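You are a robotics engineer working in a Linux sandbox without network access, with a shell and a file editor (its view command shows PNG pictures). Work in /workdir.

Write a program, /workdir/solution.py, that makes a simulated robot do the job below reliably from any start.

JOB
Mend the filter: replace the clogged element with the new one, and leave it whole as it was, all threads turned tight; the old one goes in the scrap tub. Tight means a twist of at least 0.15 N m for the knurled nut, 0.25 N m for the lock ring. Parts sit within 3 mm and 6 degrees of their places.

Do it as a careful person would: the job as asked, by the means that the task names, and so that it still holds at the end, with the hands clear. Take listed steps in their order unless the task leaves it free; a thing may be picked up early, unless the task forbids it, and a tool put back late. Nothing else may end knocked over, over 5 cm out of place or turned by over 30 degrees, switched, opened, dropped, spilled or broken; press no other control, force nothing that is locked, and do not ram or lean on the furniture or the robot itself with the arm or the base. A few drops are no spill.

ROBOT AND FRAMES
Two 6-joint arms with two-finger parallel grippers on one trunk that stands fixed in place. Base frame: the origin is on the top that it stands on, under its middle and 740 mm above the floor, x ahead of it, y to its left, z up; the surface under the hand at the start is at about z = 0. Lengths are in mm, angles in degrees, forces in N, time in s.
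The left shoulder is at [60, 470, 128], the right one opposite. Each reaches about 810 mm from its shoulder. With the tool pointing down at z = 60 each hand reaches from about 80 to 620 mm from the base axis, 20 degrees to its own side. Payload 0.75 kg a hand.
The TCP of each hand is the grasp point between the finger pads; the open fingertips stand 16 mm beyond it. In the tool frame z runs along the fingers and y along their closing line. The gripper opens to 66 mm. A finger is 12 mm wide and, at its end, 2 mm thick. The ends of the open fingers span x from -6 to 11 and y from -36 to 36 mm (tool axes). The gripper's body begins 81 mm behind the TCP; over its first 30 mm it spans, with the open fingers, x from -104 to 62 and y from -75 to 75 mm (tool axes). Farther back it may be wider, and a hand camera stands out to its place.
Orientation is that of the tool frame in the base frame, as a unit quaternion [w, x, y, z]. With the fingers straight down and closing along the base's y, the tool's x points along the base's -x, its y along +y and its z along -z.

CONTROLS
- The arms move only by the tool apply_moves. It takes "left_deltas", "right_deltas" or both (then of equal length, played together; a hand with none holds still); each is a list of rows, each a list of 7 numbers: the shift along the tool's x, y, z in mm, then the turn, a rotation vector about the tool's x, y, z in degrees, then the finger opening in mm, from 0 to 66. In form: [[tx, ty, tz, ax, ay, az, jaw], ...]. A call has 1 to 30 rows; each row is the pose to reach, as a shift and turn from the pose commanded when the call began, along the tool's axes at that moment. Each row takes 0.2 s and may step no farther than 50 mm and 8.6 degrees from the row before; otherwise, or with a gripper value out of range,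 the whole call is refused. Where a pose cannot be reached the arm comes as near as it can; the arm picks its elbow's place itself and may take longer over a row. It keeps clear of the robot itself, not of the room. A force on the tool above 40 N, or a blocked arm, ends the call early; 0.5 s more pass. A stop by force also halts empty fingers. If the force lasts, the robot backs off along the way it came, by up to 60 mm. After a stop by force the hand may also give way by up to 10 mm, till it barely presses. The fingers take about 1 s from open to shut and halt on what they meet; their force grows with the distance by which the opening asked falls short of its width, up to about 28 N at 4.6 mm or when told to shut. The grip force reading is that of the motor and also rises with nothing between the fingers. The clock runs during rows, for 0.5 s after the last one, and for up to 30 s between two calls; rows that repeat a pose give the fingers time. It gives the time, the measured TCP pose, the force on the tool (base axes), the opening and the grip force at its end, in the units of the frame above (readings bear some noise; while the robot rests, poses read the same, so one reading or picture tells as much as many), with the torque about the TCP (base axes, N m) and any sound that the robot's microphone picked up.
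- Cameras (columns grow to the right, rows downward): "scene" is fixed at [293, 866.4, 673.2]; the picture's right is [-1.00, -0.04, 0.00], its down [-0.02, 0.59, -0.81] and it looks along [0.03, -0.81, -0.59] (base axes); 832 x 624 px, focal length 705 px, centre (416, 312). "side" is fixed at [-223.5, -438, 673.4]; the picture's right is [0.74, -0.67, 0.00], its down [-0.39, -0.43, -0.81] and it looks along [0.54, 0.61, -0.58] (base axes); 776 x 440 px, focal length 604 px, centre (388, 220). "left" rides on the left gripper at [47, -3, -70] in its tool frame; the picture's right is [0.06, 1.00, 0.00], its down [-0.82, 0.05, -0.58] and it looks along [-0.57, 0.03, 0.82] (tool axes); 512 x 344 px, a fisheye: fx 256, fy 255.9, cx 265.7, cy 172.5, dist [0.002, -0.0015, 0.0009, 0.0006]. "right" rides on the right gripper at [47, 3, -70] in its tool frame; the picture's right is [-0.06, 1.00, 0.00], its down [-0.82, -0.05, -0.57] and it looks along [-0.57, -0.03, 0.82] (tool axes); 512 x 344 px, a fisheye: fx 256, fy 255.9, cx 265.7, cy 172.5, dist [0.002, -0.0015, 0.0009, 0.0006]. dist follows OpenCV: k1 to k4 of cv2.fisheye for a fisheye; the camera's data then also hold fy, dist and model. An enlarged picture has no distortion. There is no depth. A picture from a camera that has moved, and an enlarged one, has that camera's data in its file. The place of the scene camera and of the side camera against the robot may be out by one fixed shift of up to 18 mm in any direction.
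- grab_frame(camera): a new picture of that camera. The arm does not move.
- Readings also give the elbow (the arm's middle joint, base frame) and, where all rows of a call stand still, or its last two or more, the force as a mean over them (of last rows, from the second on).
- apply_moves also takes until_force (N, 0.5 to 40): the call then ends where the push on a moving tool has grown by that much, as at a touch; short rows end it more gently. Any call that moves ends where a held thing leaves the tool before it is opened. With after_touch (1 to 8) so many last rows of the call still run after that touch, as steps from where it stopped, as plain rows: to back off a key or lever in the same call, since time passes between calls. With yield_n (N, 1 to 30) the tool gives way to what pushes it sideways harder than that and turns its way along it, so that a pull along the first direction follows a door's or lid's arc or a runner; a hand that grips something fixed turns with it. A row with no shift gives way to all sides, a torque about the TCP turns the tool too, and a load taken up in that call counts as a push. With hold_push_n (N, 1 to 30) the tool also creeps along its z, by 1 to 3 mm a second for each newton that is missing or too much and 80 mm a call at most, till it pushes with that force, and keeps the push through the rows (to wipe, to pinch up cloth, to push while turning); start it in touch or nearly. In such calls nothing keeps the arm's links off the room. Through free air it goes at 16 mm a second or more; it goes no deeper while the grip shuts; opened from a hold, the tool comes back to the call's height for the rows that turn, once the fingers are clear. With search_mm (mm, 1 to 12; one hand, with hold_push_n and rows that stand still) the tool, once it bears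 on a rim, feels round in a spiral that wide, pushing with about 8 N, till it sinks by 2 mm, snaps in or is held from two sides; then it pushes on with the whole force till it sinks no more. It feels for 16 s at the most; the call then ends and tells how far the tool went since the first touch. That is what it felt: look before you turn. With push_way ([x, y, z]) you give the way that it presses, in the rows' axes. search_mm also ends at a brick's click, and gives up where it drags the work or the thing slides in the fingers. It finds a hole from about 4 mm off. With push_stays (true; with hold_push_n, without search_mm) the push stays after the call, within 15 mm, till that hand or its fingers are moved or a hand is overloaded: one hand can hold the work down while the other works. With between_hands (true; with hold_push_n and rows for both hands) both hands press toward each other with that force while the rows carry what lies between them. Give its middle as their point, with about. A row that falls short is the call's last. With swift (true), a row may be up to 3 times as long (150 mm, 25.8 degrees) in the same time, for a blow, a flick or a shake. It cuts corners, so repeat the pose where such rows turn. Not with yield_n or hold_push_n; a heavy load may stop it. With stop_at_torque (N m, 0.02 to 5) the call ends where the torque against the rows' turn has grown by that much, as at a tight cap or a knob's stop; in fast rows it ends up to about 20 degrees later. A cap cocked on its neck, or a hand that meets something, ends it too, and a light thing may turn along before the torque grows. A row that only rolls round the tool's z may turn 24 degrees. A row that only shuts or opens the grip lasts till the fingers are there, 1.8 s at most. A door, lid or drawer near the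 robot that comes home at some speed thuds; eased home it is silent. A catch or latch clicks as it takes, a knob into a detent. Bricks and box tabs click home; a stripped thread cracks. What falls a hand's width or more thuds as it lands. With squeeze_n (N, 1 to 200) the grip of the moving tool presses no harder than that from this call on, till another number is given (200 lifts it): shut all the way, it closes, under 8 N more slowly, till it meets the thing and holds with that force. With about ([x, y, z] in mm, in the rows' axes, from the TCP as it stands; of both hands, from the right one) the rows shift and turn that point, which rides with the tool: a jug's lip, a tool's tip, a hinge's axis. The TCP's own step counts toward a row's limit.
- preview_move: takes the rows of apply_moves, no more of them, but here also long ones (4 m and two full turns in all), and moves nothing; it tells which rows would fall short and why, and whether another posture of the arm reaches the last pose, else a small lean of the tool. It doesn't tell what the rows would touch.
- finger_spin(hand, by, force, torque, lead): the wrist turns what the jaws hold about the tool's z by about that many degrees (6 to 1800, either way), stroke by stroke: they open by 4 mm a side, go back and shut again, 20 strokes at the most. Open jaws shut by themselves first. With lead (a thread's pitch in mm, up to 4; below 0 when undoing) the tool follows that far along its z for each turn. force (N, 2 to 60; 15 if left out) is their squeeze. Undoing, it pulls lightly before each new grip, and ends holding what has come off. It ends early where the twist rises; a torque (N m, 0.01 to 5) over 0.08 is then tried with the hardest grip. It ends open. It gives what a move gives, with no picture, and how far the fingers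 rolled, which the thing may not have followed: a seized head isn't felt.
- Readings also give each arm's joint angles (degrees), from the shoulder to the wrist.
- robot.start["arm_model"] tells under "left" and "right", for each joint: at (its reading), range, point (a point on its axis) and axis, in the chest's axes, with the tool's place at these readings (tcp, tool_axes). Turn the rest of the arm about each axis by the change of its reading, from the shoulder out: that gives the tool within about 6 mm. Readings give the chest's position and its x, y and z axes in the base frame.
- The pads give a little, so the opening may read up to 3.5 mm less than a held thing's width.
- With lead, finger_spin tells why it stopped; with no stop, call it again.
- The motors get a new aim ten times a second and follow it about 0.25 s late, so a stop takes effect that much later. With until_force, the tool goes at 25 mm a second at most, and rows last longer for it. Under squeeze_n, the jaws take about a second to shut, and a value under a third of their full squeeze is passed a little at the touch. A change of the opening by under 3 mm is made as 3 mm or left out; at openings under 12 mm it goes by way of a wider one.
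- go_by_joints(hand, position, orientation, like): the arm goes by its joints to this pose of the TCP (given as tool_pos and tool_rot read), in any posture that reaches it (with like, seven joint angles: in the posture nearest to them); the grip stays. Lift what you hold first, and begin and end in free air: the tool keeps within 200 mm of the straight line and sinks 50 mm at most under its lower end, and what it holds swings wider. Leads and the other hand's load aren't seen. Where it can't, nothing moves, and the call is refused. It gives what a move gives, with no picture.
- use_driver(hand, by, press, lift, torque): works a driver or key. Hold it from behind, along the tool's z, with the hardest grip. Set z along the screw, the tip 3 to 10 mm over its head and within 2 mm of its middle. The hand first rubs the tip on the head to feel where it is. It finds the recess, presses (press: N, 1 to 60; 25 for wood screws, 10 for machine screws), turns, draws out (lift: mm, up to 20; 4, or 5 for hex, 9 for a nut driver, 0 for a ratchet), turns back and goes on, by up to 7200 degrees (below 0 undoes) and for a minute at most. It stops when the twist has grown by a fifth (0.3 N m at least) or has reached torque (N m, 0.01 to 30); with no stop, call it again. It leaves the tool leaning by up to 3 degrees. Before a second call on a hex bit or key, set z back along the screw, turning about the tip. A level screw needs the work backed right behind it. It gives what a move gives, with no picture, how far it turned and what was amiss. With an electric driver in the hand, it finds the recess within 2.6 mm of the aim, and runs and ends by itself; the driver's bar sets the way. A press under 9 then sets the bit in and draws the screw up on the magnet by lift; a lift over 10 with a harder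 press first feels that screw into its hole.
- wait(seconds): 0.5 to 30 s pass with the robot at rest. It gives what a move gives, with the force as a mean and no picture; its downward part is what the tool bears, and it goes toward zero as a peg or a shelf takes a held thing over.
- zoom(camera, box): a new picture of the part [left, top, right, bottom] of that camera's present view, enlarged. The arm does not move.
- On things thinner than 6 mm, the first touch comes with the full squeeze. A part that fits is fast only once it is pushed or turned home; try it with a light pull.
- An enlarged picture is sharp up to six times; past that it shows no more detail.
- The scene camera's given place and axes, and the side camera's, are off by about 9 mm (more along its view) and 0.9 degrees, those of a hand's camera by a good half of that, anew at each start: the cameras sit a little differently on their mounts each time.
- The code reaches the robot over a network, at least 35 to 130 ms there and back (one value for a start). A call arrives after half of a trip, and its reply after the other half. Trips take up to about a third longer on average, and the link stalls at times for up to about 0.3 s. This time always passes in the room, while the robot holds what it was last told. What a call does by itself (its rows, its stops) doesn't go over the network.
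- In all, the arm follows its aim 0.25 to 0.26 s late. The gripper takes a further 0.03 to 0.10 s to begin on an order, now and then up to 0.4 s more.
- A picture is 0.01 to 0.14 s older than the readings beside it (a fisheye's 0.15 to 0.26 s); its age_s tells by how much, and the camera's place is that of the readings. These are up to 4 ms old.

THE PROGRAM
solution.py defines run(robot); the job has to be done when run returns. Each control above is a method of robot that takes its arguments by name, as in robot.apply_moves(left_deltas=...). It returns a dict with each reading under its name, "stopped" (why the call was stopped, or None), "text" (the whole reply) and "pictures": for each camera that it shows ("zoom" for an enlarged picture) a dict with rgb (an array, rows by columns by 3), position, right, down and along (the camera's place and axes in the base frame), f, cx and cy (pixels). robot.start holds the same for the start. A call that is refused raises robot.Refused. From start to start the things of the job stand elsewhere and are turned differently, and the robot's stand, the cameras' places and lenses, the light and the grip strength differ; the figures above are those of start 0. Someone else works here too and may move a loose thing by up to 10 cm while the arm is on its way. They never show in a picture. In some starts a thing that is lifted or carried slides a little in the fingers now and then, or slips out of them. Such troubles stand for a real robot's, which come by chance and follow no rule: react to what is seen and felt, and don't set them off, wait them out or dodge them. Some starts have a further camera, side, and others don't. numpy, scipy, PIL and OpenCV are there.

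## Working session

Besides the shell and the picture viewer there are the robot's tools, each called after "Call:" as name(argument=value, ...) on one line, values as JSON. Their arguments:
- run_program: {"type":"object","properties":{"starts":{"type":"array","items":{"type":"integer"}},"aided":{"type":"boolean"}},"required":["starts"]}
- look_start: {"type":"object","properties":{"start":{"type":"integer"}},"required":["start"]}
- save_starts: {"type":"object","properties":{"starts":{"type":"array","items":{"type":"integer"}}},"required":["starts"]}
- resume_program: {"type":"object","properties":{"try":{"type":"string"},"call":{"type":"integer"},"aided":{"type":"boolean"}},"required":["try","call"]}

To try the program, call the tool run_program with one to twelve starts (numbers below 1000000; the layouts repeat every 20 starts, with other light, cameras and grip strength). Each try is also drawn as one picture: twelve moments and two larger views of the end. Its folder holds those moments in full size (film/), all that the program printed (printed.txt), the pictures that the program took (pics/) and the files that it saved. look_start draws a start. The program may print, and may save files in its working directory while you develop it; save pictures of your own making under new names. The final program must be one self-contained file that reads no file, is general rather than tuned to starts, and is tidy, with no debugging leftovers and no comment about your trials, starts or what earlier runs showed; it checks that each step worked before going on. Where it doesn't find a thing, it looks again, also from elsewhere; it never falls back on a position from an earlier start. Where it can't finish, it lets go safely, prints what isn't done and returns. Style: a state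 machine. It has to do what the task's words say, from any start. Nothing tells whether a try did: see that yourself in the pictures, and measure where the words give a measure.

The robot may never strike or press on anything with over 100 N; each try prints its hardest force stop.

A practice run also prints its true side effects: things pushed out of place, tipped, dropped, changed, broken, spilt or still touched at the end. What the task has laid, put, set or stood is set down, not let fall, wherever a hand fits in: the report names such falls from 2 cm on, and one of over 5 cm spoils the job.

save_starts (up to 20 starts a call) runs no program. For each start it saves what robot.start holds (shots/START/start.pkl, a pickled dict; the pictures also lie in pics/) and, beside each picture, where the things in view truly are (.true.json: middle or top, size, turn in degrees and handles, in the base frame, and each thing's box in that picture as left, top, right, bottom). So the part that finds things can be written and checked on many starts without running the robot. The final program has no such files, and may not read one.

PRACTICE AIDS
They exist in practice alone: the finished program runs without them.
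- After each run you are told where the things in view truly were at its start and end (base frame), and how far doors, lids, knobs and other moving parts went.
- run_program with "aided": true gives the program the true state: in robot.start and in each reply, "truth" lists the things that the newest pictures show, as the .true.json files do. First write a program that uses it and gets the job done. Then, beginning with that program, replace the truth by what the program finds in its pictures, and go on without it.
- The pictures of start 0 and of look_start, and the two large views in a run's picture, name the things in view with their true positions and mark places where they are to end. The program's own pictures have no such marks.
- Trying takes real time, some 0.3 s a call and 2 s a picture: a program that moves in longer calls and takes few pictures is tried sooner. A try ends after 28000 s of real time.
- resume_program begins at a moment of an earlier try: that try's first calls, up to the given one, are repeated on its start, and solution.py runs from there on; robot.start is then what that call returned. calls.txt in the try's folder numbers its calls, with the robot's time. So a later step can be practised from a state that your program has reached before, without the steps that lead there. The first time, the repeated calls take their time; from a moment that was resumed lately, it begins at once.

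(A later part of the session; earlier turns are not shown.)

```bash
cd /workdir && cat src/c_things.py src/d_arm.py
```

```text
# ---------------------------------------------------------------- things

DISC = np.array([[x, y, 0] for x, y in product(np.linspace(-1, 1, 41), repeat=2) if x * x + y * y <= 1])


class Thing:
    """Something to be found in pictures. Its frame has its origin in the middle of its foot, and z up.

    Its marks are groups of points that show a certain colour from most sides."""

    rests, lying = [standing(np.zeros(3))], []      # the ways it can stand and lie on the table
    doubt, sigma = 6, [6, 6, .4, .01, .01, .01]

    def corners(self, pose, margin=0.):
        rim = (self.radius + margin) * around(8)
        return pose.p + np.vstack([rim, rim + self.height * UP]) @ pose.R.T

    def middle(self, pose):
        return pose.p + self.height / 2 * pose.R[:, 2]

    def columns(self, pose):
        """The room it takes, as upright cylinders: x, y, radius and top."""
        if stands(pose):
            return [[*pose.p[:2], self.radius, self.height]]
        return [[*(pose.p + share * self.height * pose.R[:, 2])[:2], self.radius, 2 * self.radius] for share in (0.2, 0.5, 0.8)]

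    def missing(self, view, pose):
        """Whether the view shows bare table where it should be."""
        return view.colour_at('table', pose.p + self.marks[0][0] @ pose.R.T).mean() > 0.6

    def likeness(self, view, p, R):
        """How well the marks agree with a view, from 0 to 1, for one place or for many."""
        return np.prod([view.colour_at(colour, p[..., None, :] + points @ R.T).mean(-1) for points, colour in self.marks], axis=0)

    def guesses(self, view, spots, rests):
        """The likeliest poses in a view, on one of the spots."""
        ranked, (points, colour) = [], self.marks[0]
        for p, R in rests:
            near = spots[view.colour_at(colour, spots[:, None] + p + points[:len(points) // 2:3] @ R.T).max(1) > 0.5] + p
            scores = self.likeness(view, near, R)
            for _ in range(3):
                if len(near) and scores.max() > 0.1:
                    beside = flat(near - near[scores.argmax()]) < self.radius
                    ranked.append((scores.max(), Pose(near[beside & (scores > 0.95 * scores.max())].mean(0), R)))
                    scores[beside] = 0
        return [pose for _, pose in sorted(ranked, key=lambda entry: -entry[0])[:4 + len(rests) // 4]]

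    def fit(self, view, pose):
        return Fit(view, self.outline, pose, self.sigma if stands(pose) else [*self.sigma[:5], 12], self.doubt, pivot=self.height / 2)


class Filter(Thing):
    """The whole filter, known by its blue base plate and by the lid of its guard."""

    name, radius, height = 'filter', 84, 176
    rests = [Pose(np.zeros(3), turn([0, 0, yaw])) for yaw in range(-90, 90, 10)]
    doubt, sigma = 20, [20, 20, 20, 4, 4, 6]
    marks = [(18 * around(12) + 167 * UP, 'orange'),
             (np.array([[s * x, r * y, z] for x, y, z in ((46, 50, 10), (25, 52, 10), (8, 64, 5), (8, 77, 5))
                        for s, r in product((1, -1), repeat=2)]), 'blue'),
             (np.array([[s * x, r * y, 0] for x, y in ((30, 74), (68, 0), (68, 40)) for s, r in product((1, -1), repeat=2)]), 'table')]

    def corners(self, pose, margin=0.):
        points = [[s * x, r * y, z] for x, y, z in ((55, 60, 0), (11, 83, 0), (22, 22, 170)) for s, r in product((1, -1), repeat=2)]
        return pose.p + (points + margin * np.sign(points) * [1, 1, 0]) @ pose.R.T

    def columns(self, pose):
        """The room of its base: head, ports, side blocks, tabs and plate."""
        quarter = ((0, 0, 45, 55), (0, 0, 30, 75), (0, 48, 14, 50), (36, 0, 15, 35), (36, 20, 15, 35), (0, 70, 14, 10),
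                   (44, 49, 13, 10), (42, 25, 14, 10), (42, 0, 14, 10), (20, 47, 14, 10))
        whole = {(s * x, r * y, radius, top) for x, y, radius, top in quarter for s, r in product((1, -1), repeat=2)}
        return [[*(pose.p + pose.R @ [x, y, 0])[:2], radius, top] for x, y, radius, top in whole]

    def plate(self, eye):
        """Silhouette of the base plate and of its two tabs."""
        edges = []

        def face(a, b, out, height, count):
            z = 0 if (eye[:2] - a) @ out > 0 else height
            edge = line(at(a, z), at(b, z), at(out, 0), count, 'blue', 'table')
            sight = np.abs(edge.points[:, None] + unit(eye - edge.points)[:, None] * np.arange(5, 200, 5)[:, None])
            hidden = (sight < [48, 32, 33]).all(2) | (sight < [32, 32, 53]).all(2) | (sight < [24, 24, 170]).all(2)
            edges.append(edge.where(~hidden.any(1)))

        (x, y, z), (tab_x, tab_y, tab_z) = (54.3, 59.2, 9.9), (11.25, 81.4, 4.7)
        for s in (1, -1):
            face([s * x, 3 - y], [s * x, y - 3], [s, 0], z, 30)
            face([2 - tab_x, s * tab_y], [tab_x - 2, s * tab_y], [0, s], tab_z, 8)
            for r in (1, -1):
                face([r * (tab_x + 3), s * y], [r * (x - 3), s * y], [0, s], z, 12)
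                face([r * tab_x, s * (y + 3)], [r * tab_x, s * (tab_y - 2)], [r, 0], tab_z, 6)
        return edges

    def outline(self, eye):
        rim, hole = circle(25.9, 167.35, 'orange', 'not orange', 90), circle(10.85, 167.35, 'not orange', 'orange', 40)
        return self.plate(eye) + [rim.where(~facing_eye(rim, eye)), hole.where(facing_eye(hole, eye))]


class Tub(Thing):
    name, radius, height, floor = 'scrap tub', 88, 45, 4
    rests = [Pose(np.zeros(3), turn([0, 0, yaw])) for yaw in range(0, 90, 15)]
    doubt, sigma = 12, [10, 10, .01, .01, .01, 10]
    square = around(16) / np.abs(around(16)).max(1, keepdims=True)
    marks = [(np.vstack([55 * square + 45 * UP, 55 * square]), 'red'), (np.vstack([75 * square + 45 * UP, 75 * square]), 'table')]

    def corners(self, pose, margin=0.):
        rim = (65 + margin) * self.square[2::4]
        return pose.p + np.vstack([rim, rim + self.height * UP]) @ pose.R.T

    def is_empty(self, view, pose):
        return view.colour_at('red', pose.p + 52 * DISC + 15 * UP).mean() > 0.97

    def missing(self, view, pose):
        return view.colour_at('table', pose.p + 42 * self.square @ pose.R.T + self.floor * UP).mean() > 0.1

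    def outline(self, eye):
        faces = [(65 * out, 50 * np.cross(UP, out), out, 0.5 if eye @ out > 65 else 45) for out in around(4)]
        return [line(at(middle - half, z), at(middle + half, z), out, 20, 'red', 'table') for middle, half, out, z in faces]

    def columns(self, pose):
        wall = 61 * around(48) / np.abs(around(48)).max(1, keepdims=True)
        return [[x, y, 5, self.height] for x, y, _ in pose.p + wall @ pose.R.T]


class Part(Thing):
    """A round part of the filter."""

    reversible = True       # whether it is the same either way up
    droop = 0               # by how many degrees its top points down when it lies

    def __init__(self, name, colour, radius, height, seat, hold, tilts, squeeze, pad=3.):
        self.name, self.colour, self.radius, self.height = name, colour, radius, height
        self.seat = seat        # height of its foot in the whole filter
        self.hold = hold        # height above its foot at which the pads take it
        self.pad = np.array([pad, 0, 10])       # the point between the pads, in the tool frame, that takes its axis
        self.tilts, self.squeeze = tilts, squeeze
        self.width = 2 * radius
        inner, outer = 0.65 * radius * around(8), (radius + 5) * around(12)
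        self.marks = [(np.vstack([inner + (height - 2) * UP, inner + 2 * UP]), colour),
                      (np.vstack([outer + (height + 3) * UP, outer - 3 * UP]), 'table')]
        self.lying = [self.lying_at(np.zeros(3), yaw) for yaw in range(0, 180 if self.reversible else 360, 15)]

    def lying_at(self, spot, yaw):
        """Its pose when it lies on a spot, with its top toward a heading."""
        return Pose(spot + self.radius * UP - self.height / 2 * along(yaw), turn([0, 0, yaw]) @ turn([0, 90 + self.droop, 0]))

    def either_way(self, pose):
        """The poses that it may be taken to have."""
        if stands(pose) or not self.reversible:
            return [pose]
        return [pose, Pose(pose.p + self.height * pose.R[:, 2], turn([0, 0, 180]) @ pose.R)]

    def outline(self, eye, outside='table'):
        return cylinder(eye, self.radius, 0.4, self.height - 0.4, self.colour, outside)

    def free_outline(self, eye):
        """The outline against any background, with the part off the table."""
        return self.outline(eye, 'not ' + self.colour)


class Guard(Part):
    """The guard has windows, all but the band under its lid."""

    reversible = False

    def __init__(self, *args):
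        super().__init__(*args)
        self.marks += [(20 * around(12) + z * UP, 'orange') for z in (68, 76, 84)]

    def outline(self, eye, outside='table'):
        edges, hole = cylinder(eye, self.radius, 0, self.height, 'orange', outside), circle(10.85, self.height, 'not orange', 'orange', 40)
        return edges[:2] + [hole.where(facing_eye(hole, eye))] if eye[2] - self.height > flat(eye) / 2 else edges


class Bowl(Part):
    """The bowl is clear: what shows is its brass drain, and the lock ring round its foot."""

    HANG = 9.       # how far the ring hangs below the foot of the lifted bowl
    reversible, droop = False, 5

    def __init__(self, *args):
        super().__init__(*args)
        self.width = 44
        self.marks = [(np.vstack([[0, 0, 106], 3.5 * around(6) + 104 * UP]), 'brass'),
                      (np.vstack([26.5 * around(16) + z * UP for z in (8, 19)]), 'dim'), (36 * around(12), 'table')]

    def outline(self, eye, outside='table', hang=0.):
        drain = cylinder(eye, 7, 100, 105.5, 'brass', 'not brass') + cylinder(eye, 3.7, 105.5, 111.7, 'brass', 'not brass')[:1]
        return drain + cylinder(eye, 29.3, -hang, 18.5 - hang, 'dim', outside)[1:]

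    def free_outline(self, eye):
        return self.outline(eye, 'table', self.HANG)


FILTER, TUB = Filter(), Tub()
GUARD = Guard('bowl guard', 'orange', 25.9, 92.2, 75.15, 73, (12, 25), 28)
BOWL = Bowl('bowl', 'brass', 29.5, 112, 64, 78, (12, 25), 20)
NUT = Part('knurled nut', 'brass', 12.2, 13, 139, 8.5, (0,), 20, pad=0.5)
BAFFLE = Part('baffle disc', 'deep blue', 17.5, 12, 127, 7.5, (0, 15, 30), 20)
SEAL = Part('end seal', 'red', 13.5, 9, 118, 7.5, (0, 15, 30), 18)
OLD = Part('clogged element', 'brown', 14.05, 36, 82, 20, (0, 15, 30, 45), 20)
NEW = Part('new element', 'white', 14.05, 36, 82, 20, (0, 15, 30, 45), 20)
RING = namedtuple('Ring', 'width hold swings')(59, 65.5, (22, 112))


class Thread:
    """How far a screwed part stands from its seat."""

    def __init__(self, pitch, turns):
        self.pitch, self.travel = pitch, 360 * turns
        self.backed = 0.        # in degrees
        self.tight = True

    @property
    def rise(self):
        return self.pitch * np.clip(self.backed, 0, self.travel + 90) / 360


class Bench:
    """What stands where."""

    CELL = 15.

    def __init__(self):
        self.cells, self.spots = table_grid(self.CELL), table_grid(4.).reshape(-1, 3)
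        self.bare = np.zeros(self.cells.shape[:2], bool)
        self.clutter = np.zeros((0, 4))
        self.filter, self.plinths = None, []
        self.stack = [OLD, SEAL, BAFFLE, NUT, BOWL, GUARD]      # the parts on the filter, from below
        self.places = {}                                        # the poses of the things on the table

    def record(self, view):
        """Notes where the view shows bare table. The rest counts as clutter, the higher the wider it is."""
        near = flat(self.cells - view.p) < 2 * view.p[2]
        self.bare |= near & (view.colour_at('table', self.cells[:, :, None] + 4 * around(4)).min(2) > 0.5)
        for thing, pose in [(FILTER, self.filter), *self.places.items()]:
            self.bare |= flat(self.cells - pose.p) < thing.radius + 12
        depth = cv2.distanceTransform((~self.bare).astype(np.uint8), cv2.DIST_L2, 3) * self.CELL
        rim = (depth > 0) & (depth < 130)
        self.clutter = np.c_[self.cells[rim][:, :2], np.full(rim.sum(), 8.), np.minimum(10 + 2.5 * depth[rim], 270)]

    def known_columns(self, but=None):
        x, y, _ = self.filter.p
        columns = [[x, y, 30, 177] if BOWL in self.stack else [x, y, 18, 152], *self.plinths, *FILTER.columns(self.filter)]
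        return np.array(columns + [c for thing, pose in self.places.items() if thing is not but for c in thing.columns(pose)])

    def columns(self, but=None):
        return np.vstack([self.known_columns(but), self.clutter])

    def hides(self, eye, point, thing):
        """Whether another known thing stands at a point or before it."""
        sight, columns = point + (eye - point) * np.linspace(0, 1, 80)[:, None], self.known_columns(thing)
        return bool(((flat(sight[:, None, :2] - columns[:, :2]) < columns[:, 2]) & (sight[:, 2:] < columns[:, 3])).any())

    def locate(self, view, thing, near=None, within=0.):
        """The best fit of a thing in a view, anywhere or near a pose; None if the view does not show it."""
        if near is None:
            spots = self.spots[(flat(self.spots - view.p) < 3 * view.p[2]) & view.shows(view.project(self.spots), -0.3 * view.f)]
            guesses = thing.guesses(view, spots, thing.rests + thing.lying)
        else:
            plane = view.R if thing is FILTER else UPRIGHT      # the filter is fixed: what is in doubt is the camera's aim
            guesses = thing.guesses(view, near.p + within * DISC @ plane.T, [Pose(np.zeros(3), near.R)])
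        fits = [thing.fit(view, pose) for pose in guesses]
        fits = [fit for fit in fits if fit.count > 25 and fit.share > (0.45 if stands(fit) else 0.59) and self.may_be(thing, fit)]

        def merit(fit):     # seen aslant, a part has the same outline standing and lying
            return fit.count * (0.3 + thing.likeness(view, fit.p, fit.R)) * (1 if stands(fit) else 0.75)

        return max(fits, key=merit, default=None)

    def may_be(self, thing, fit):
        """Whether a fit can be the thing: not on or behind another one, and if it lies, on bare table."""
        middle = thing.middle(fit)
        if not stands(fit) and not self.bare[flat(self.cells - middle) < thing.radius + 25].mean() > 0.55:
            return False
        return thing is FILTER or not self.hides(fit.view.p, at(middle, thing.corners(fit)[:, 2].max()), thing)


def lowest(balls):
    return (balls[:, 2] - balls[:, 3]).min()


def clearance(balls, columns):
    """The least distance between balls (x, y, z, radius) and upright columns (x, y, radius, top)."""
    near = columns[((columns[:, :2] > balls[:, :2].min(0) - 110) & (columns[:, :2] < balls[:, :2].max(0) + 110)).all(1)]
    beside, above = flat(balls[:, None, :2] - near[:, :2]) - near[:, 2], balls[:, 2:3] - near[:, 3]
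    distance = np.where((beside > 0) & (above > 0), np.hypot(beside, above), np.maximum(beside, above))
    return float((distance - balls[:, 3:]).min(initial=100))


# ---------------------------------------------------------------- arms

Load = namedtuple('Load', 'part foot tilt')     # a held part, its foot in the tool frame, the tool's tilt that keeps it upright
< truncated lines 296-348 >
...e the foot of the held part is."""
        return self.p + self.R @ self.load.foot

    @property
    def miss(self):
        return self.p - self.goal.p

    def twist(self, centre):
        """The torque on the tool about an upright axis."""
        return self.moment[2] + np.cross(self.p - centre, self.force)[2] / 1000

    def bearing(self, p):
        """The heading from the shoulder to a point."""
        return heading(p - self.chain.shoulder)

    def command(self, q):
        """The pose to ask for, so that the joints come to read q."""
        return self.chain.pose(q - self.SAG * self.chain.weight(q) + self.bias)

    def accept(self):
        """Takes the present posture as the aim, after a call that has ended somewhere of its own."""
        self.aim, self.asked, self.exact = self.q, self.command(self.q), False

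    def resync(self):
        """In free air, makes the robot's commanded pose known again."""
        if not self.exact:
            like = np.zeros(7)
            like[self.chain.live] = self.aim
            self.asked = p, R = self.command(self.aim)
            self.take(self.robot.go_by_joints(hand=self.side, position=p.tolist(), orientation=to_quat(R), like=like.tolist()))
            self.exact = True

    # -- planning

    def posture(self, p, R, near=None, margin=4):
        """Joint readings for a true pose, or None if it is out of reach or the wrist is nearly straight there."""
        if near is None:
            reach = self.bearing(p) - self.bearing(self.chain.tcp)
            near = np.array([self.chain.home[0] + wrap(reach) * self.chain.axes[0][2], 15, 55, 0, 90, 0])
            near[5] = turn_of(R @ self.chain.pose(near).R.T) @ self.chain.frames(near)[3][5]
        q = self.chain.joints(p, R, near + self.offset)
        if q is None:
            return None
        q = wrap(q - self.offset)
        low, high = self.chain.range.T
        return q if ((q > low + margin) & (q < high - margin)).all() and min(q[2], q[4]) > 3 * margin + 6 else None

    def along_poses(self, q, poses):
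        """The postures that lead on from q through the poses, or None."""
        postures = []
        for p, R in poses:
            q = self.posture(p, R, q, margin=1)
            if q is None:
                return None
            postures.append(q)
        return postures

    def line(self, q, end, step=25.):
        """The postures along a straight line from q to end, about step mm apart, or None."""
        p0, p1 = self.pose(q).p, self.pose(end).p
        count = int(max(np.linalg.norm(p1 - p0) / step, np.abs(end - q).max() / 6)) + 1
        shares = np.arange(1, count + 1) / count
        if step > 10 and count > 2:
            shares = np.arange(1, count + 3) / (count + 2)
            shares -= 0.1 * np.sin(2 * np.pi * shares)
        postures = self.along_poses(q, [(p0 + (p1 - p0) * s, self.pose(q + (end - q) * s).R) for s in shares])
        return postures if postures and np.abs(postures[-1] - end).max() < 1 else None

    def balls(self, q, gap, load=None):
        """The fingers, the hand, the forearm and the load as balls: x, y, z and radius."""
        p, R, origins, _ = self.chain.frames(q + self.offset)
        tool = [[3 + s * (6 + 0.1 * back), r * (gap / 2 + 3 + 0.4 * back), 16 - back, 0]
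                for back in (0, 12, 25, 40, 58, 78) for s, r in product((1, -1), repeat=2)]
        if load:
            corners = load.part.corners(Pose(load.foot, facing(0, load.tilt).T))
            tool += np.c_[corners, np.zeros(len(corners))].tolist()
        balls = np.vstack([tool, self.BODY])
        balls[:, :3] = p + balls[:, :3] @ R.T
        return np.vstack([balls, [[*(origins[4] + (origins[2] - origins[4]) * s), 42] for s in (0, 0.15, 0.3, 0.45)]])

    def route(self, end):
        """Postures that lead to the posture end in a few straight lines, clear of all things."""
        columns, start = self.bench.columns(), self.aim
        gap = self.gap if self.load else max(self.gap, self.jaw)

        def room(q):
            balls = self.balls(q, gap, self.load)
            return min(clearance(balls, columns), lowest(balls))

        ends = [(self.pose(q), room(q)) for q in (start, end)]

        def is_clear(q):
            needed = min(20, *(own + 0.2 * np.linalg.norm(self.pose(q).p - pose.p) for pose, own in ends))
            return room(q) > needed - 4

        nodes, highest = [start, end], max(pose.p[2] for pose, _ in ends)
        for (p, R), _ in ends:
            yaw = self.bearing(p)
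            shifts = [0 * UP] + [-reach * along(yaw + angle) for reach, angle in ((50, 0), (120, 0), (110, 50), (110, -50), (220, 25), (220, -25))]
            stops = [at(p + shift, z) for z in (p[2] + 25, 110, 200, 280, highest + 15) if z > p[2] + 10 for shift in shifts]
            for stop in stops:
                q = self.posture(stop, R)
                q = self.posture(stop, plumb(R)) if q is None else q
                if q is not None and is_clear(q):
                    nodes.append(q)
        points = [self.pose(q).p for q in nodes]

        queue, reached = [(0., 0., 0, 0)], {}
        while queue and 1 not in reached:
            _, length, node, parent = heapq.heappop(queue)
            if node in reached:
                continue
            stretch = self.line(nodes[parent], nodes[node]) if node else []
            if stretch is not None and all(map(is_clear, stretch)):
                reached[node] = reached.get(parent, []) + stretch
                for other, point in enumerate(points):
                    total = length + np.linalg.norm(point - points[node]) + 40
                    heapq.heappush(queue, (total + np.linalg.norm(points[1] - point) + 40 * (other != 1), total, other, node))
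        return reached.get(1)

    # -- motion

    def friction(self):
        return self.STICK + self.STICK_UNDER_LOAD * np.abs(self.chain.weight(self.aim))

    def apply(self, rows, **options):
        return self.take(self.robot.apply_moves(**{f'{self.side}_deltas': rows}, **options))['stopped']

    def play(self, postures, **options):
        """Runs through the postures, one row each or more."""
        poses = [self.asked]
        for q in postures:
            (p0, R0), (p, R) = poses[-1], self.command(q)
            spin = turn_of(R0.T @ R)
            count = int(max(np.linalg.norm(p - p0) / 48, np.linalg.norm(spin) / 8.4)) + 1
            poses += [Pose(p0 + (p - p0) * k / count, R0 @ turn(spin * k / count)) for k in range(1, count + 1)]
        for first in range(1, len(poses), 30):
            (p0, R0), part = self.asked, poses[first:first + 30]
            rows = [[*map(float, R0.T @ (p - p0)), *map(float, turn_of(R0.T @ R)), float(self.jaw)] for p, R in part]
            stopped = self.apply(rows, **options)
            self.asked = part[-1]
            (p, R), (p1, R1) = self.asked, self.command(self.q)
            if stopped or np.linalg.norm(p - p1) > 40 or np.linalg.norm(turn_of(R.T @ R1)) > 9:
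                self.accept()
                raise Setback(stopped or f'the {self.side} arm fell short')

    def follow(self, postures, **options):
        """Moves through the postures; each joint is led by as much as its friction holds it back."""
        if postures is None:
            raise Setback(f'the {self.side} arm finds no way')
        led, lead, friction = [], np.zeros(6), self.friction()
        for before, q in zip([self.aim] + postures, postures):
            lead = np.clip(lead + (q - before) / 0.1, -1, 1)
            led.append(q + lead * friction)
        self.aim = postures[-1]
        self.play(led + [led[-1], self.aim], **options)

    def move(self, p, R=None, step=25., **options):
        """Moves in a straight line, by about step mm a row."""
        end = self.posture(p, self.goal.R, self.aim, margin=1) if R is None else self.posture(p, R, margin=2)
        self.follow(None if end is None else self.line(self.aim, end, step), **options)

    def travel(self, p, R):
        """Moves to a pose by a way that is clear of all things."""
        end = self.posture(p, R)
        self.follow(None if end is None else self.route(end))

    def carry(self, foot, step=25.):
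        """Moves the foot of the held part in a straight line to a point."""
        self.move(foot - self.goal.R @ self.load.foot, step=step)

    def back_off(self):
        """Rises straight up from whatever is near, or draws back along the fingers if they lie low."""
        p, R = self.goal
        for way in (-R[:, 2], UP) if flat(R[:, 2]) > 0.6 and not self.load else (UP, -R[:, 2]):
            for distance in range(0, 140, 10):
                q = self.posture(p + distance * way, R, self.aim, margin=1)
                if q is not None and clearance(self.balls(q, self.gap, self.load), self.bench.columns()) > 12:
                    return self.follow(self.line(self.aim, q, 8))

    def roll(self, angle, step=23., **options):
        """Rolls the wrist; with the fingers down, an angle above 0 turns anticlockwise as seen from above."""
        count = int(abs(angle) / step) + 1
        rows = [[0., 0., 0., 0., 0., float(-angle * min(k / count, 1)), float(self.jaw)] for k in range(1, count + 2)]
        stopped = self.apply(rows, **options)
        if stopped:
            self.accept()
            raise Setback(stopped)
        self.asked = Pose(self.asked.p, self.asked.R @ turn([0, 0, -angle]))
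        self.aim = self.aim - np.eye(6)[5] * angle * np.sign(self.chain.axes[5] @ self.chain.tool[:, 2])

    def settle(self, across=0.6, height=1.0, point=np.zeros(3)):
        """In free air, nudges the joints through their friction till a point of the tool is at its goal."""
        for _ in range(10):
            (p, R, origins, axes), (goal_p, goal_R) = self.chain.frames(self.q + self.offset), self.goal
            miss, error = goal_p + goal_R @ point - p - R @ point, self.aim - self.q
            if flat(miss) < across and abs(miss[2]) < height and np.abs(error[3:]).max() < 0.6:
                break
            J = np.radians(np.cross(axes, p + R @ point - origins)).T
            error[3:] *= np.abs(error[3:]) > 0.4
            error[:3] = np.linalg.solve(J[:, :3].T @ J[:, :3] + np.eye(3), J[:, :3].T @ (miss - J[:, 3:] @ error[3:]))
            error = np.clip(error * (np.abs(error) > 0.04), -1.5, 1.5)
            self.bias = np.clip(self.bias + 0.25 * error, -1, 1)
            self.play([self.aim + np.sign(error) * 1.2 * self.friction() + error, self.aim])

    def set_jaw(self, gap, **options):
        """Opens or shuts the fingers and waits till they rest."""
        self.jaw = min(gap, OPEN)
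        for _ in range(4):
            before = self.gap
            self.play([self.aim] * 3, **options)
            if abs(self.gap - before) < 0.3 or abs(self.gap - self.jaw) < 0.5:
                break

    # -- camera

    def camera_pose(self, q):
        p, R = self.pose(q)
        return Pose(p + R @ self.mount.p, R @ self.mount.R)

    def look(self, points=None):
        """An enlarged picture of the points, or the whole view."""
        self.take(self.robot.wait(seconds=0.5))
        self.lens.p, self.lens.R = self.camera_pose(self.q)
        if points is None:
            view = View(self.robot.grab_frame(camera=self.side)['pictures'][self.side])
        else:
            pixels = self.lens.project(points)
            low = np.clip(pixels.min(0) - 10, 0, self.lens.size - 60)
            high = np.clip(pixels.max(0) + 10, low + 60, self.lens.size)
            view = View(self.robot.zoom(camera=self.side, box=[*map(float, low), *map(float, high)])['pictures']['zoom'])
        view.p, view.R = self.camera_pose(self.q)
        return view


class Calibration:
    """Finds the errors of an arm's joint readings and of its camera's mount from sightings of a landmark and of the fingers."""

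    def __init__(self, arm, thing, guess, doubt):
        self.arm, self.thing, self.guess = arm, thing, guess
        self.spread = np.array([3, 1.5, 1.5, 4, 2, 4, 3, 3, 6, .7, .7, .7, doubt, doubt, 4])
        self.errors, self.sightings = np.zeros(15), []
        arm.offset, arm.mount = np.zeros(6), arm.given_mount

    def landmark(self, errors=None):
        x = self.errors if errors is None else errors
        return Pose(at(self.guess.p[:2] + x[12:14], 0), turn([0, 0, heading(self.guess.R[:, 0]) + x[14]]))

    def mount(self, errors):
        return Pose(self.arm.given_mount.p + errors[6:9], turn(errors[9:12]) @ self.arm.given_mount.R)

    def residual(self, errors):
        rows, mount = [], self.mount(errors)
        for q, seen, height, weight, of_fingers in self.sightings:
            p, R = self.arm.chain.pose(q + errors[:6])
            origin, axes = (p, R) if of_fingers else self.landmark(errors)
            rows.append(weight @ np.r_[p + R @ (mount.p + mount.R @ seen.p) - origin - height * axes[:, 2],
                                       turn_of(R @ mount.R @ seen.R @ axes.T)])
        return np.concatenate(rows)

    def note(self, fit, of_fingers=False):
        """Adds a sighting from the present posture and corrects the arm."""
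        arm, view = self.arm, fit.view
        slack = [.15] * 3 + [1] * 3 if of_fingers else [.5] * 3 + [.12] * 3
        weight = np.linalg.inv(np.linalg.cholesky(2 * np.linalg.inv(fit.information) + np.diag(slack) ** 2))
        height = np.linalg.norm(fit.pivot)
        seen = Pose(view.R.T @ (fit.p + height * fit.R[:, 2] - view.p), view.R.T @ fit.R)
        self.sightings.append((arm.q, seen, height, weight, of_fingers))
        self.errors = solve(self.residual, self.errors, self.spread, soft=3 if len(self.sightings) > 3 else None)[0]
        arm.offset, arm.mount = self.errors[:6], self.mount(self.errors)

    def sight_fingers(self):
        arm = self.arm
        view = arm.look(arm.p + np.array([[14, 44, 0], [14, -44, 0], [8, 0, 27], [-8, 42, -8], [-8, -42, -8]]) @ arm.R.T)
        fit = Fit(view, lambda eye: finger_outline(arm.gap), Pose(arm.p, arm.R), [4, 4, 7, .3, .3, .3], 9)
        if fit.count < 35:
            raise Setback(f'the {arm.side} camera does not show its fingers')
        self.note(fit, of_fingers=True)

    def sight(self, pose=None, outline=None):
        """Sights the landmark, near a rough pose or where the sightings so far put it."""
        sigma, doubt = ([20, 20, 20, 4, 4, 6], 14) if pose else ([3, 3, 3, .6, .6, .6], 6)
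        pose = pose or self.landmark()
        view = self.arm.look(self.thing.corners(pose, doubt + 3))
        fit = Fit(view, outline or self.thing.outline, pose, sigma, doubt, pivot=0.85 * self.thing.height)
        if fit.count > 40 and fit.share > 0.4:
            self.note(fit)

    def check(self, count):
        if len(self.sightings) < count or np.percentile(np.abs(self.residual(self.errors)), 85) > 4:
            raise Setback(f'the sightings of the {self.thing.name} do not agree')
```

```bash
cd /workdir && wc src/*.py; cat src/e_hands.py
```

```text
  176   790  5751 src/a_geom.py
  189  1177  9318 src/b_vision.py
  290  2116 14907 src/c_things.py
  348  2140 17255 src/d_arm.py
  294  1738 14180 src/e_hands.py
  531  2165 21377 src/f_job.py
 1828 10126 82788 total


# ---------------------------------------------------------------- handling

RIGHTING = (48, -42, 65, -55, 78)       # the tilts with which a lying part can be stood up
ACROSS = (90, -90)                      # and those with which it is moved as it lies


def grip_point(part, foot, R, axis=UP):
    """Where the TCP is when the tool, turned by R, grips a part."""
    return foot + (part.hold + 3.5 * np.linalg.norm(np.cross(axis, R[:, 2]))) * axis - R @ part.pad


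def standoff(part):
    """How far back along its fingers the hand stands to look at a part."""
    return part.height - part.hold + 38


class Hands:
    """Finding, gripping, carrying and setting down."""

    STATIONS = ((-40, 290), (15, 270), (-68, 380), (-35, 380))      # bearings and distances from the left shoulder

    def __init__(self, robot):
        self.robot, self.bench = robot, Bench()
        self.left, self.right = self.arms = [Arm(robot, side, self.bench) for side in ('left', 'right')]
        self.astray = {}        # the parts that have fallen or need a closer look, and about where

    # -- looking

    @staticmethod
    def station(arm, bearing, distance, z=280., roll=0.):
        """A pose over the table, given for the left arm and mirrored for the right."""
        bearing *= 1 if arm.side == 'left' else -1
        return Pose(at(arm.chain.shoulder + distance * along(bearing), z), facing(bearing, 0, roll))

    def rest_pose(self, arm):
        return self.station(arm, -15, 240, 310)

    def use(self, arm):
        """Gets the other arm out of the way of this one."""
        for other in self.arms:
            if other is not arm and np.linalg.norm(other.goal.p - self.rest_pose(other).p) > 30:
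                other.travel(*self.rest_pose(other))
        return arm

    def nearer_arm(self, point):
        return min(self.arms, key=lambda arm: flat(point - arm.chain.shoulder))

    def review(self, arm):
        """Takes a wide picture, follows the things that have been moved, and tells whether there were any."""
        view, moved = arm.look(), False
        for thing, pose in list(self.bench.places.items()):
            if thing.missing(view, pose) and not self.bench.hides(view.p, pose.p, thing):
                moved = True
                del self.bench.places[thing]
                self.spot(view, thing)
        self.bench.record(view)
        return moved

    def spot(self, view, thing, near=None):
        fit = self.bench.locate(view, thing, near, 25)
        if fit:
            self.bench.places[thing] = Pose(fit.p, fit.R)
        return fit is not None

    def seek(self, thing, last=None):
        """Looks for a thing from more and more places, beginning with those near its last one."""
        stops = [(arm, self.station(arm, *station)) for arm in self.arms for station in self.STATIONS if not arm.load]
        if last is not None:
            stops.sort(key=lambda stop: flat(stop[1].p - last))
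        for (arm, (p, R)), roll in product(stops, (0, 115, -115)):
            self.use(arm).travel(p, turn([0, 0, roll]) @ R)
            arm.set_jaw(OPEN)
            view = arm.look()
            self.bench.record(view)
            if self.spot(view, thing):
                return
        raise Setback(f'the {thing.name} is not to be found')

    def viewpoint(self, arm, point, distance, roll=0.):
        """A pose from which the camera sees a point between the fingers, as steeply as the arm can."""
        for tilt in (0, 10, 20, 30, 45, 60):
            R = facing(arm.bearing(point), tilt, roll)
            p = point - R @ [-0.12 * distance, 0, distance]
            q = arm.posture(p, R)
            if q is not None and clearance(arm.balls(q, OPEN, arm.load), self.bench.columns()) > 20:
                return Pose(p, R)
        raise Setback(f'the {arm.side} camera cannot be brought there')

    def place_of(self, thing):
        if thing not in self.bench.places:
            self.seek(thing)
        return self.bench.places[thing]

    def confirm(self, arm, thing):
        """Measures a thing's place from close by, and tells whether it is about where it was thought to be."""
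        before = self.bench.places.pop(thing)
        view = arm.look(thing.corners(before, 18))
        if self.spot(view, thing, before) or self.spot(arm.look(), thing):
            p, R = self.bench.places[thing]
            return flat(p - before.p) < 8 and R[:, 2] @ before.R[:, 2] > 0.97
        if thing.likeness(view, *before) > 0.5:     # it is there, but its outline is off: it leans on something
            self.bench.places[thing] = before
            return True
        self.seek(thing, before.p)
        return False

    def check_grip(self, arm):
        """Measures where the held part is in the fingers: about where it was, or slid by some way."""
        part, foot, tilt = arm.load
        view = arm.look(part.corners(Pose(arm.foot, arm.R @ facing(0, tilt).T), 10))
        if arm.gap < part.width - 7:
            raise Setback(f'the {part.name} has left the hand')
        pose = Pose(arm.foot, arm.R @ facing(0, tilt).T)
        near, slid = (Fit(view, part.free_outline, pose, [sigma, .5, sigma, .01, .01, .01], doubt, arm.R, part.hold)
                      for sigma, doubt in ((0.6, 1.5), (8, 9)))
        fit = slid if slid.count > 1.2 * near.count else near
        if fit.share > 0.3:
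            arm.load = Load(part, arm.R.T @ (fit.p - arm.p), tilt)

    # -- planning

    def plan_grip(self, arm, part, place, tilt):
        """The best tool orientation of this tilt for a part at a place, and its merit: mostly the room round the hand."""
        if stands(place):
            swings = (0, 15, -15, 30, -30, 50, -50, 70, -70, 90, -90, 120, -120, 145, -145)
            choices = [(0.05 * abs(swing), facing(arm.bearing(place.p) + swing, tilt)) for swing in swings]
        else:
            choices = [(0, place.R @ facing(0 if tilt > 0 else 180, tilt))]
        columns, best = self.bench.columns(but=part), (-np.inf, None)
        for cost, R in choices:
            if best[0] >= 20 - cost:
                break
            p = grip_point(part, place.p, R, place.R[:, 2])
            postures = [arm.posture(p + shift, R, margin=6) for shift in (0, -standoff(part) * R[:, 2], 60 * UP)]
            if all(q is not None for q in postures):
                shapes = [arm.balls(q, part.width + 16) for q in postures]
                if lowest(shapes[0]) > part.corners(place)[:, 2].min():
                    room = min(20, *(clearance(balls, columns) for balls in shapes))
                    best = max(best, (room - cost, R), key=lambda entry: entry[0])
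        return best

    def orientation(self, arm, part, place, tilt):
        R = self.plan_grip(arm, part, place, tilt)[1]
        if R is None:
            raise Setback(f'the {arm.side} arm cannot hold the {part.name} there')
        return R

    def plan_carry(self, arm, part, places, tilts=None):
        """The best tilt for gripping a part at all of some places, and its merit."""
        best = (-np.inf, None)
        for tilt in tilts or part.tilts:
            cost = 0.15 * abs(tilt)
            if best[0] < 20 - cost:
                merit = min(self.plan_grip(arm, part, place, tilt)[0] for place in places) - cost
                best = max(best, (merit, tilt), key=lambda entry: entry[0])
        return best

    def free_spots(self, part, wish, usable):
        """Spots that leave room round a part, the best first: those near the wished one."""
        spots, columns = self.bench.cells.reshape(-1, 3), self.bench.columns(but=part)
        spots = spots[usable(spots)]
        wanted = np.where(columns[:, 3] > 80, 125, 110 if part.height > 80 else 55)
        lack = (wanted + columns[:, 2] - flat(spots[:, None, :2] - columns[:, :2])).max(1)
        return spots[np.argsort(8 * np.maximum(lack, 0) + flat(spots - wish))]

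    def parking_spot(self, part):
        """Small parts stand near the filter, tall ones well to the side."""
        shoulder, centre = self.left.chain.shoulder, self.bench.filter.p
        aside = shoulder + 290 * along(25)
        wish = aside if part.height > 80 else centre + 210 * along(self.left.bearing(centre) - 150)
        return self.free_spots(part, wish, lambda s: (np.abs(flat(s - shoulder) - 365) < 85) & (s[:, 1] < aside[1] + 10))[0]

    # -- moving things

    def grip(self, arm, part, foot, tilt, squeeze=None):
        """Shuts the fingers on a part that stands between them."""
        arm.set_jaw(0, squeeze_n=squeeze or part.squeeze)
        if not -5 < arm.gap - part.width < 2:
            raise Setback(f'the fingers have missed the {part.name}')
        arm.load = Load(part, arm.R.T @ (foot - arm.p), tilt)

    def release(self, arm):
        """Lets the arm relax where it is, and opens the fingers."""
        part, arm.load, arm.aim = arm.load.part, None, arm.q
        arm.play([arm.aim])
        arm.set_jaw(part.width + 16)

    def pick(self, arm, part, tilt):
        """Lifts a part off the table. Tells False, with nothing done, if it turns out to be elsewhere."""
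        seen = self.bench.places[part]
        R = self.orientation(arm, part, seen, tilt)
        self.use(arm).set_jaw(part.width + 16)
        arm.travel(grip_point(part, seen.p, R, seen.R[:, 2]) - standoff(part) * R[:, 2], R)
        if not self.confirm(arm, part):
            return False
        place = self.bench.places[part]
        R = place.R @ seen.R.T @ R
        p = grip_point(part, place.p, R, place.R[:, 2])
        arm.move(p - 10 * R[:, 2], R, step=8)
        arm.settle(1, 2)
        arm.move(p, step=2.5)
        arm.settle(1, 1)
        self.grip(arm, part, place.p, tilt)
        del self.bench.places[part]
        arm.carry(place.p + 25 * UP, step=6)
        self.check_grip(arm)
        return True

    def fetch(self, part):
        """Has the left hand take up a part from the table."""
        for attempt in range(6):
            places = [self.place_of(part)]
            merit, tilt = self.plan_carry(self.left, part, places)
            if merit < -8 or merit < 10 and attempt < 2 and self.plan_carry(self.right, part, places)[0] > merit + 6:
                self.bring_over(part)
            elif self.pick(self.left, part, tilt):
                return
        raise Setback(f'the {part.name} could not be taken up')

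    def hold_over(self, arm, place, height):
        """Brings the held part to a height over a place on the table."""
        part, foot, tilt = arm.load
        R = self.orientation(arm, part, place, tilt)
        self.use(arm).travel(place.p + height * UP - R @ foot, R)

    def set_down(self, arm, place):
        """Lowers the held part onto a place right under it, lets go and draws back."""
        part, level = arm.load.part, place.p[2]
        self.check_grip(arm)
        arm.carry(place.p + 4 * UP, step=6)
        for depth in (4, 7, 10, 13):
            arm.carry(place.p - depth * UP, step=2)
            if arm.force[2] > 5 or arm.miss[2] > 1.5 and arm.foot[2] < level + 4:
                break
        if arm.foot[2] > level + 9:
            raise Setback(f'the {part.name} does not come down on the table')
        self.bench.places[part] = Pose(at(arm.foot, level), place.R)
        self.release(arm)
        arm.move(arm.p - standoff(part) * arm.R[:, 2], step=8)

    def park(self, arm):
        """Puts the held part where the hand that needs it next gets at it well."""
        part, _, tilt = arm.load
        for _ in range(3):
            if tilt in ACROSS:
                place = self.lying_place(part, arm, tilt)
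            else:
                place = standing(self.parking_spot(part) if arm is self.left and part is not OLD else self.handover_spot(part, arm, tilt))
            self.hold_over(arm, place, 25)
            if not self.review(arm):
                break
        self.set_down(arm, place)
        self.confirm(arm, part)

    def shared_spots(self, part):
        """Spots that both arms reach."""
        shoulders = [arm.chain.shoulder for arm in self.arms]
        wish = np.mean(shoulders, 0) + [150, 0, 0]
        return self.free_spots(part, wish, lambda s: np.all([flat(s - p) < 600 for p in shoulders], 0))[:24:3]

    def handover_spot(self, part, giver, tilt):
        """A spot where one arm can stand a part for the other."""
        taker, spots = self.arms[giver is self.left], self.shared_spots(part)
        merits = [min(self.plan_grip(giver, part, place, tilt)[0], self.plan_carry(taker, part, [place])[0]) for place in map(standing, spots)]
        return spots[np.argmax(np.minimum(merits, 12))]

    def first_spot(self, part, arm):
        """About where an arm would park a part."""
        return self.parking_spot(part) if arm is self.left and part is not OLD else self.shared_spots(part)[0]

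    def lying_place(self, part, arm, tilt):
        """A place where an arm can lay a part, and then grip it so as to stand it up."""
        spot = self.first_spot(part, arm)
        return max((part.lying_at(spot, yaw) for yaw in range(0, 360, 15)),
                   key=lambda place: min(self.plan_grip(arm, part, place, tilt)[0], self.plan_carry(arm, part, [place], RIGHTING[:2])[0]))

    def bring_over(self, part):
        """Takes a part in any way that there is room for, and parks it. Tells whether it stands parked now."""
        seen, plans = self.bench.places[part], []
        tilts = (*part.tilts, 20, 35, 48, -20) if stands(seen) else RIGHTING
        for arm, place in product(self.arms, part.either_way(seen)):
            plans.append((*self.plan_carry(arm, part, [place, standing(self.first_spot(part, arm))], tilts), arm, place))
            if not stands(seen):
                plans += [(self.plan_grip(arm, part, place, tilt)[0] / 2 - 12, tilt, arm, place) for tilt in ACROSS]
        merit, tilt, arm, self.bench.places[part] = max(plans, key=lambda plan: plan[0])
        if merit < -12:
            self.astray.setdefault(part, seen.p)
            raise Setback(f'no hand has room to grip the {part.name}')
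        if not self.pick(arm, part, tilt):
            return False
        self.park(arm)
        return tilt not in ACROSS
```

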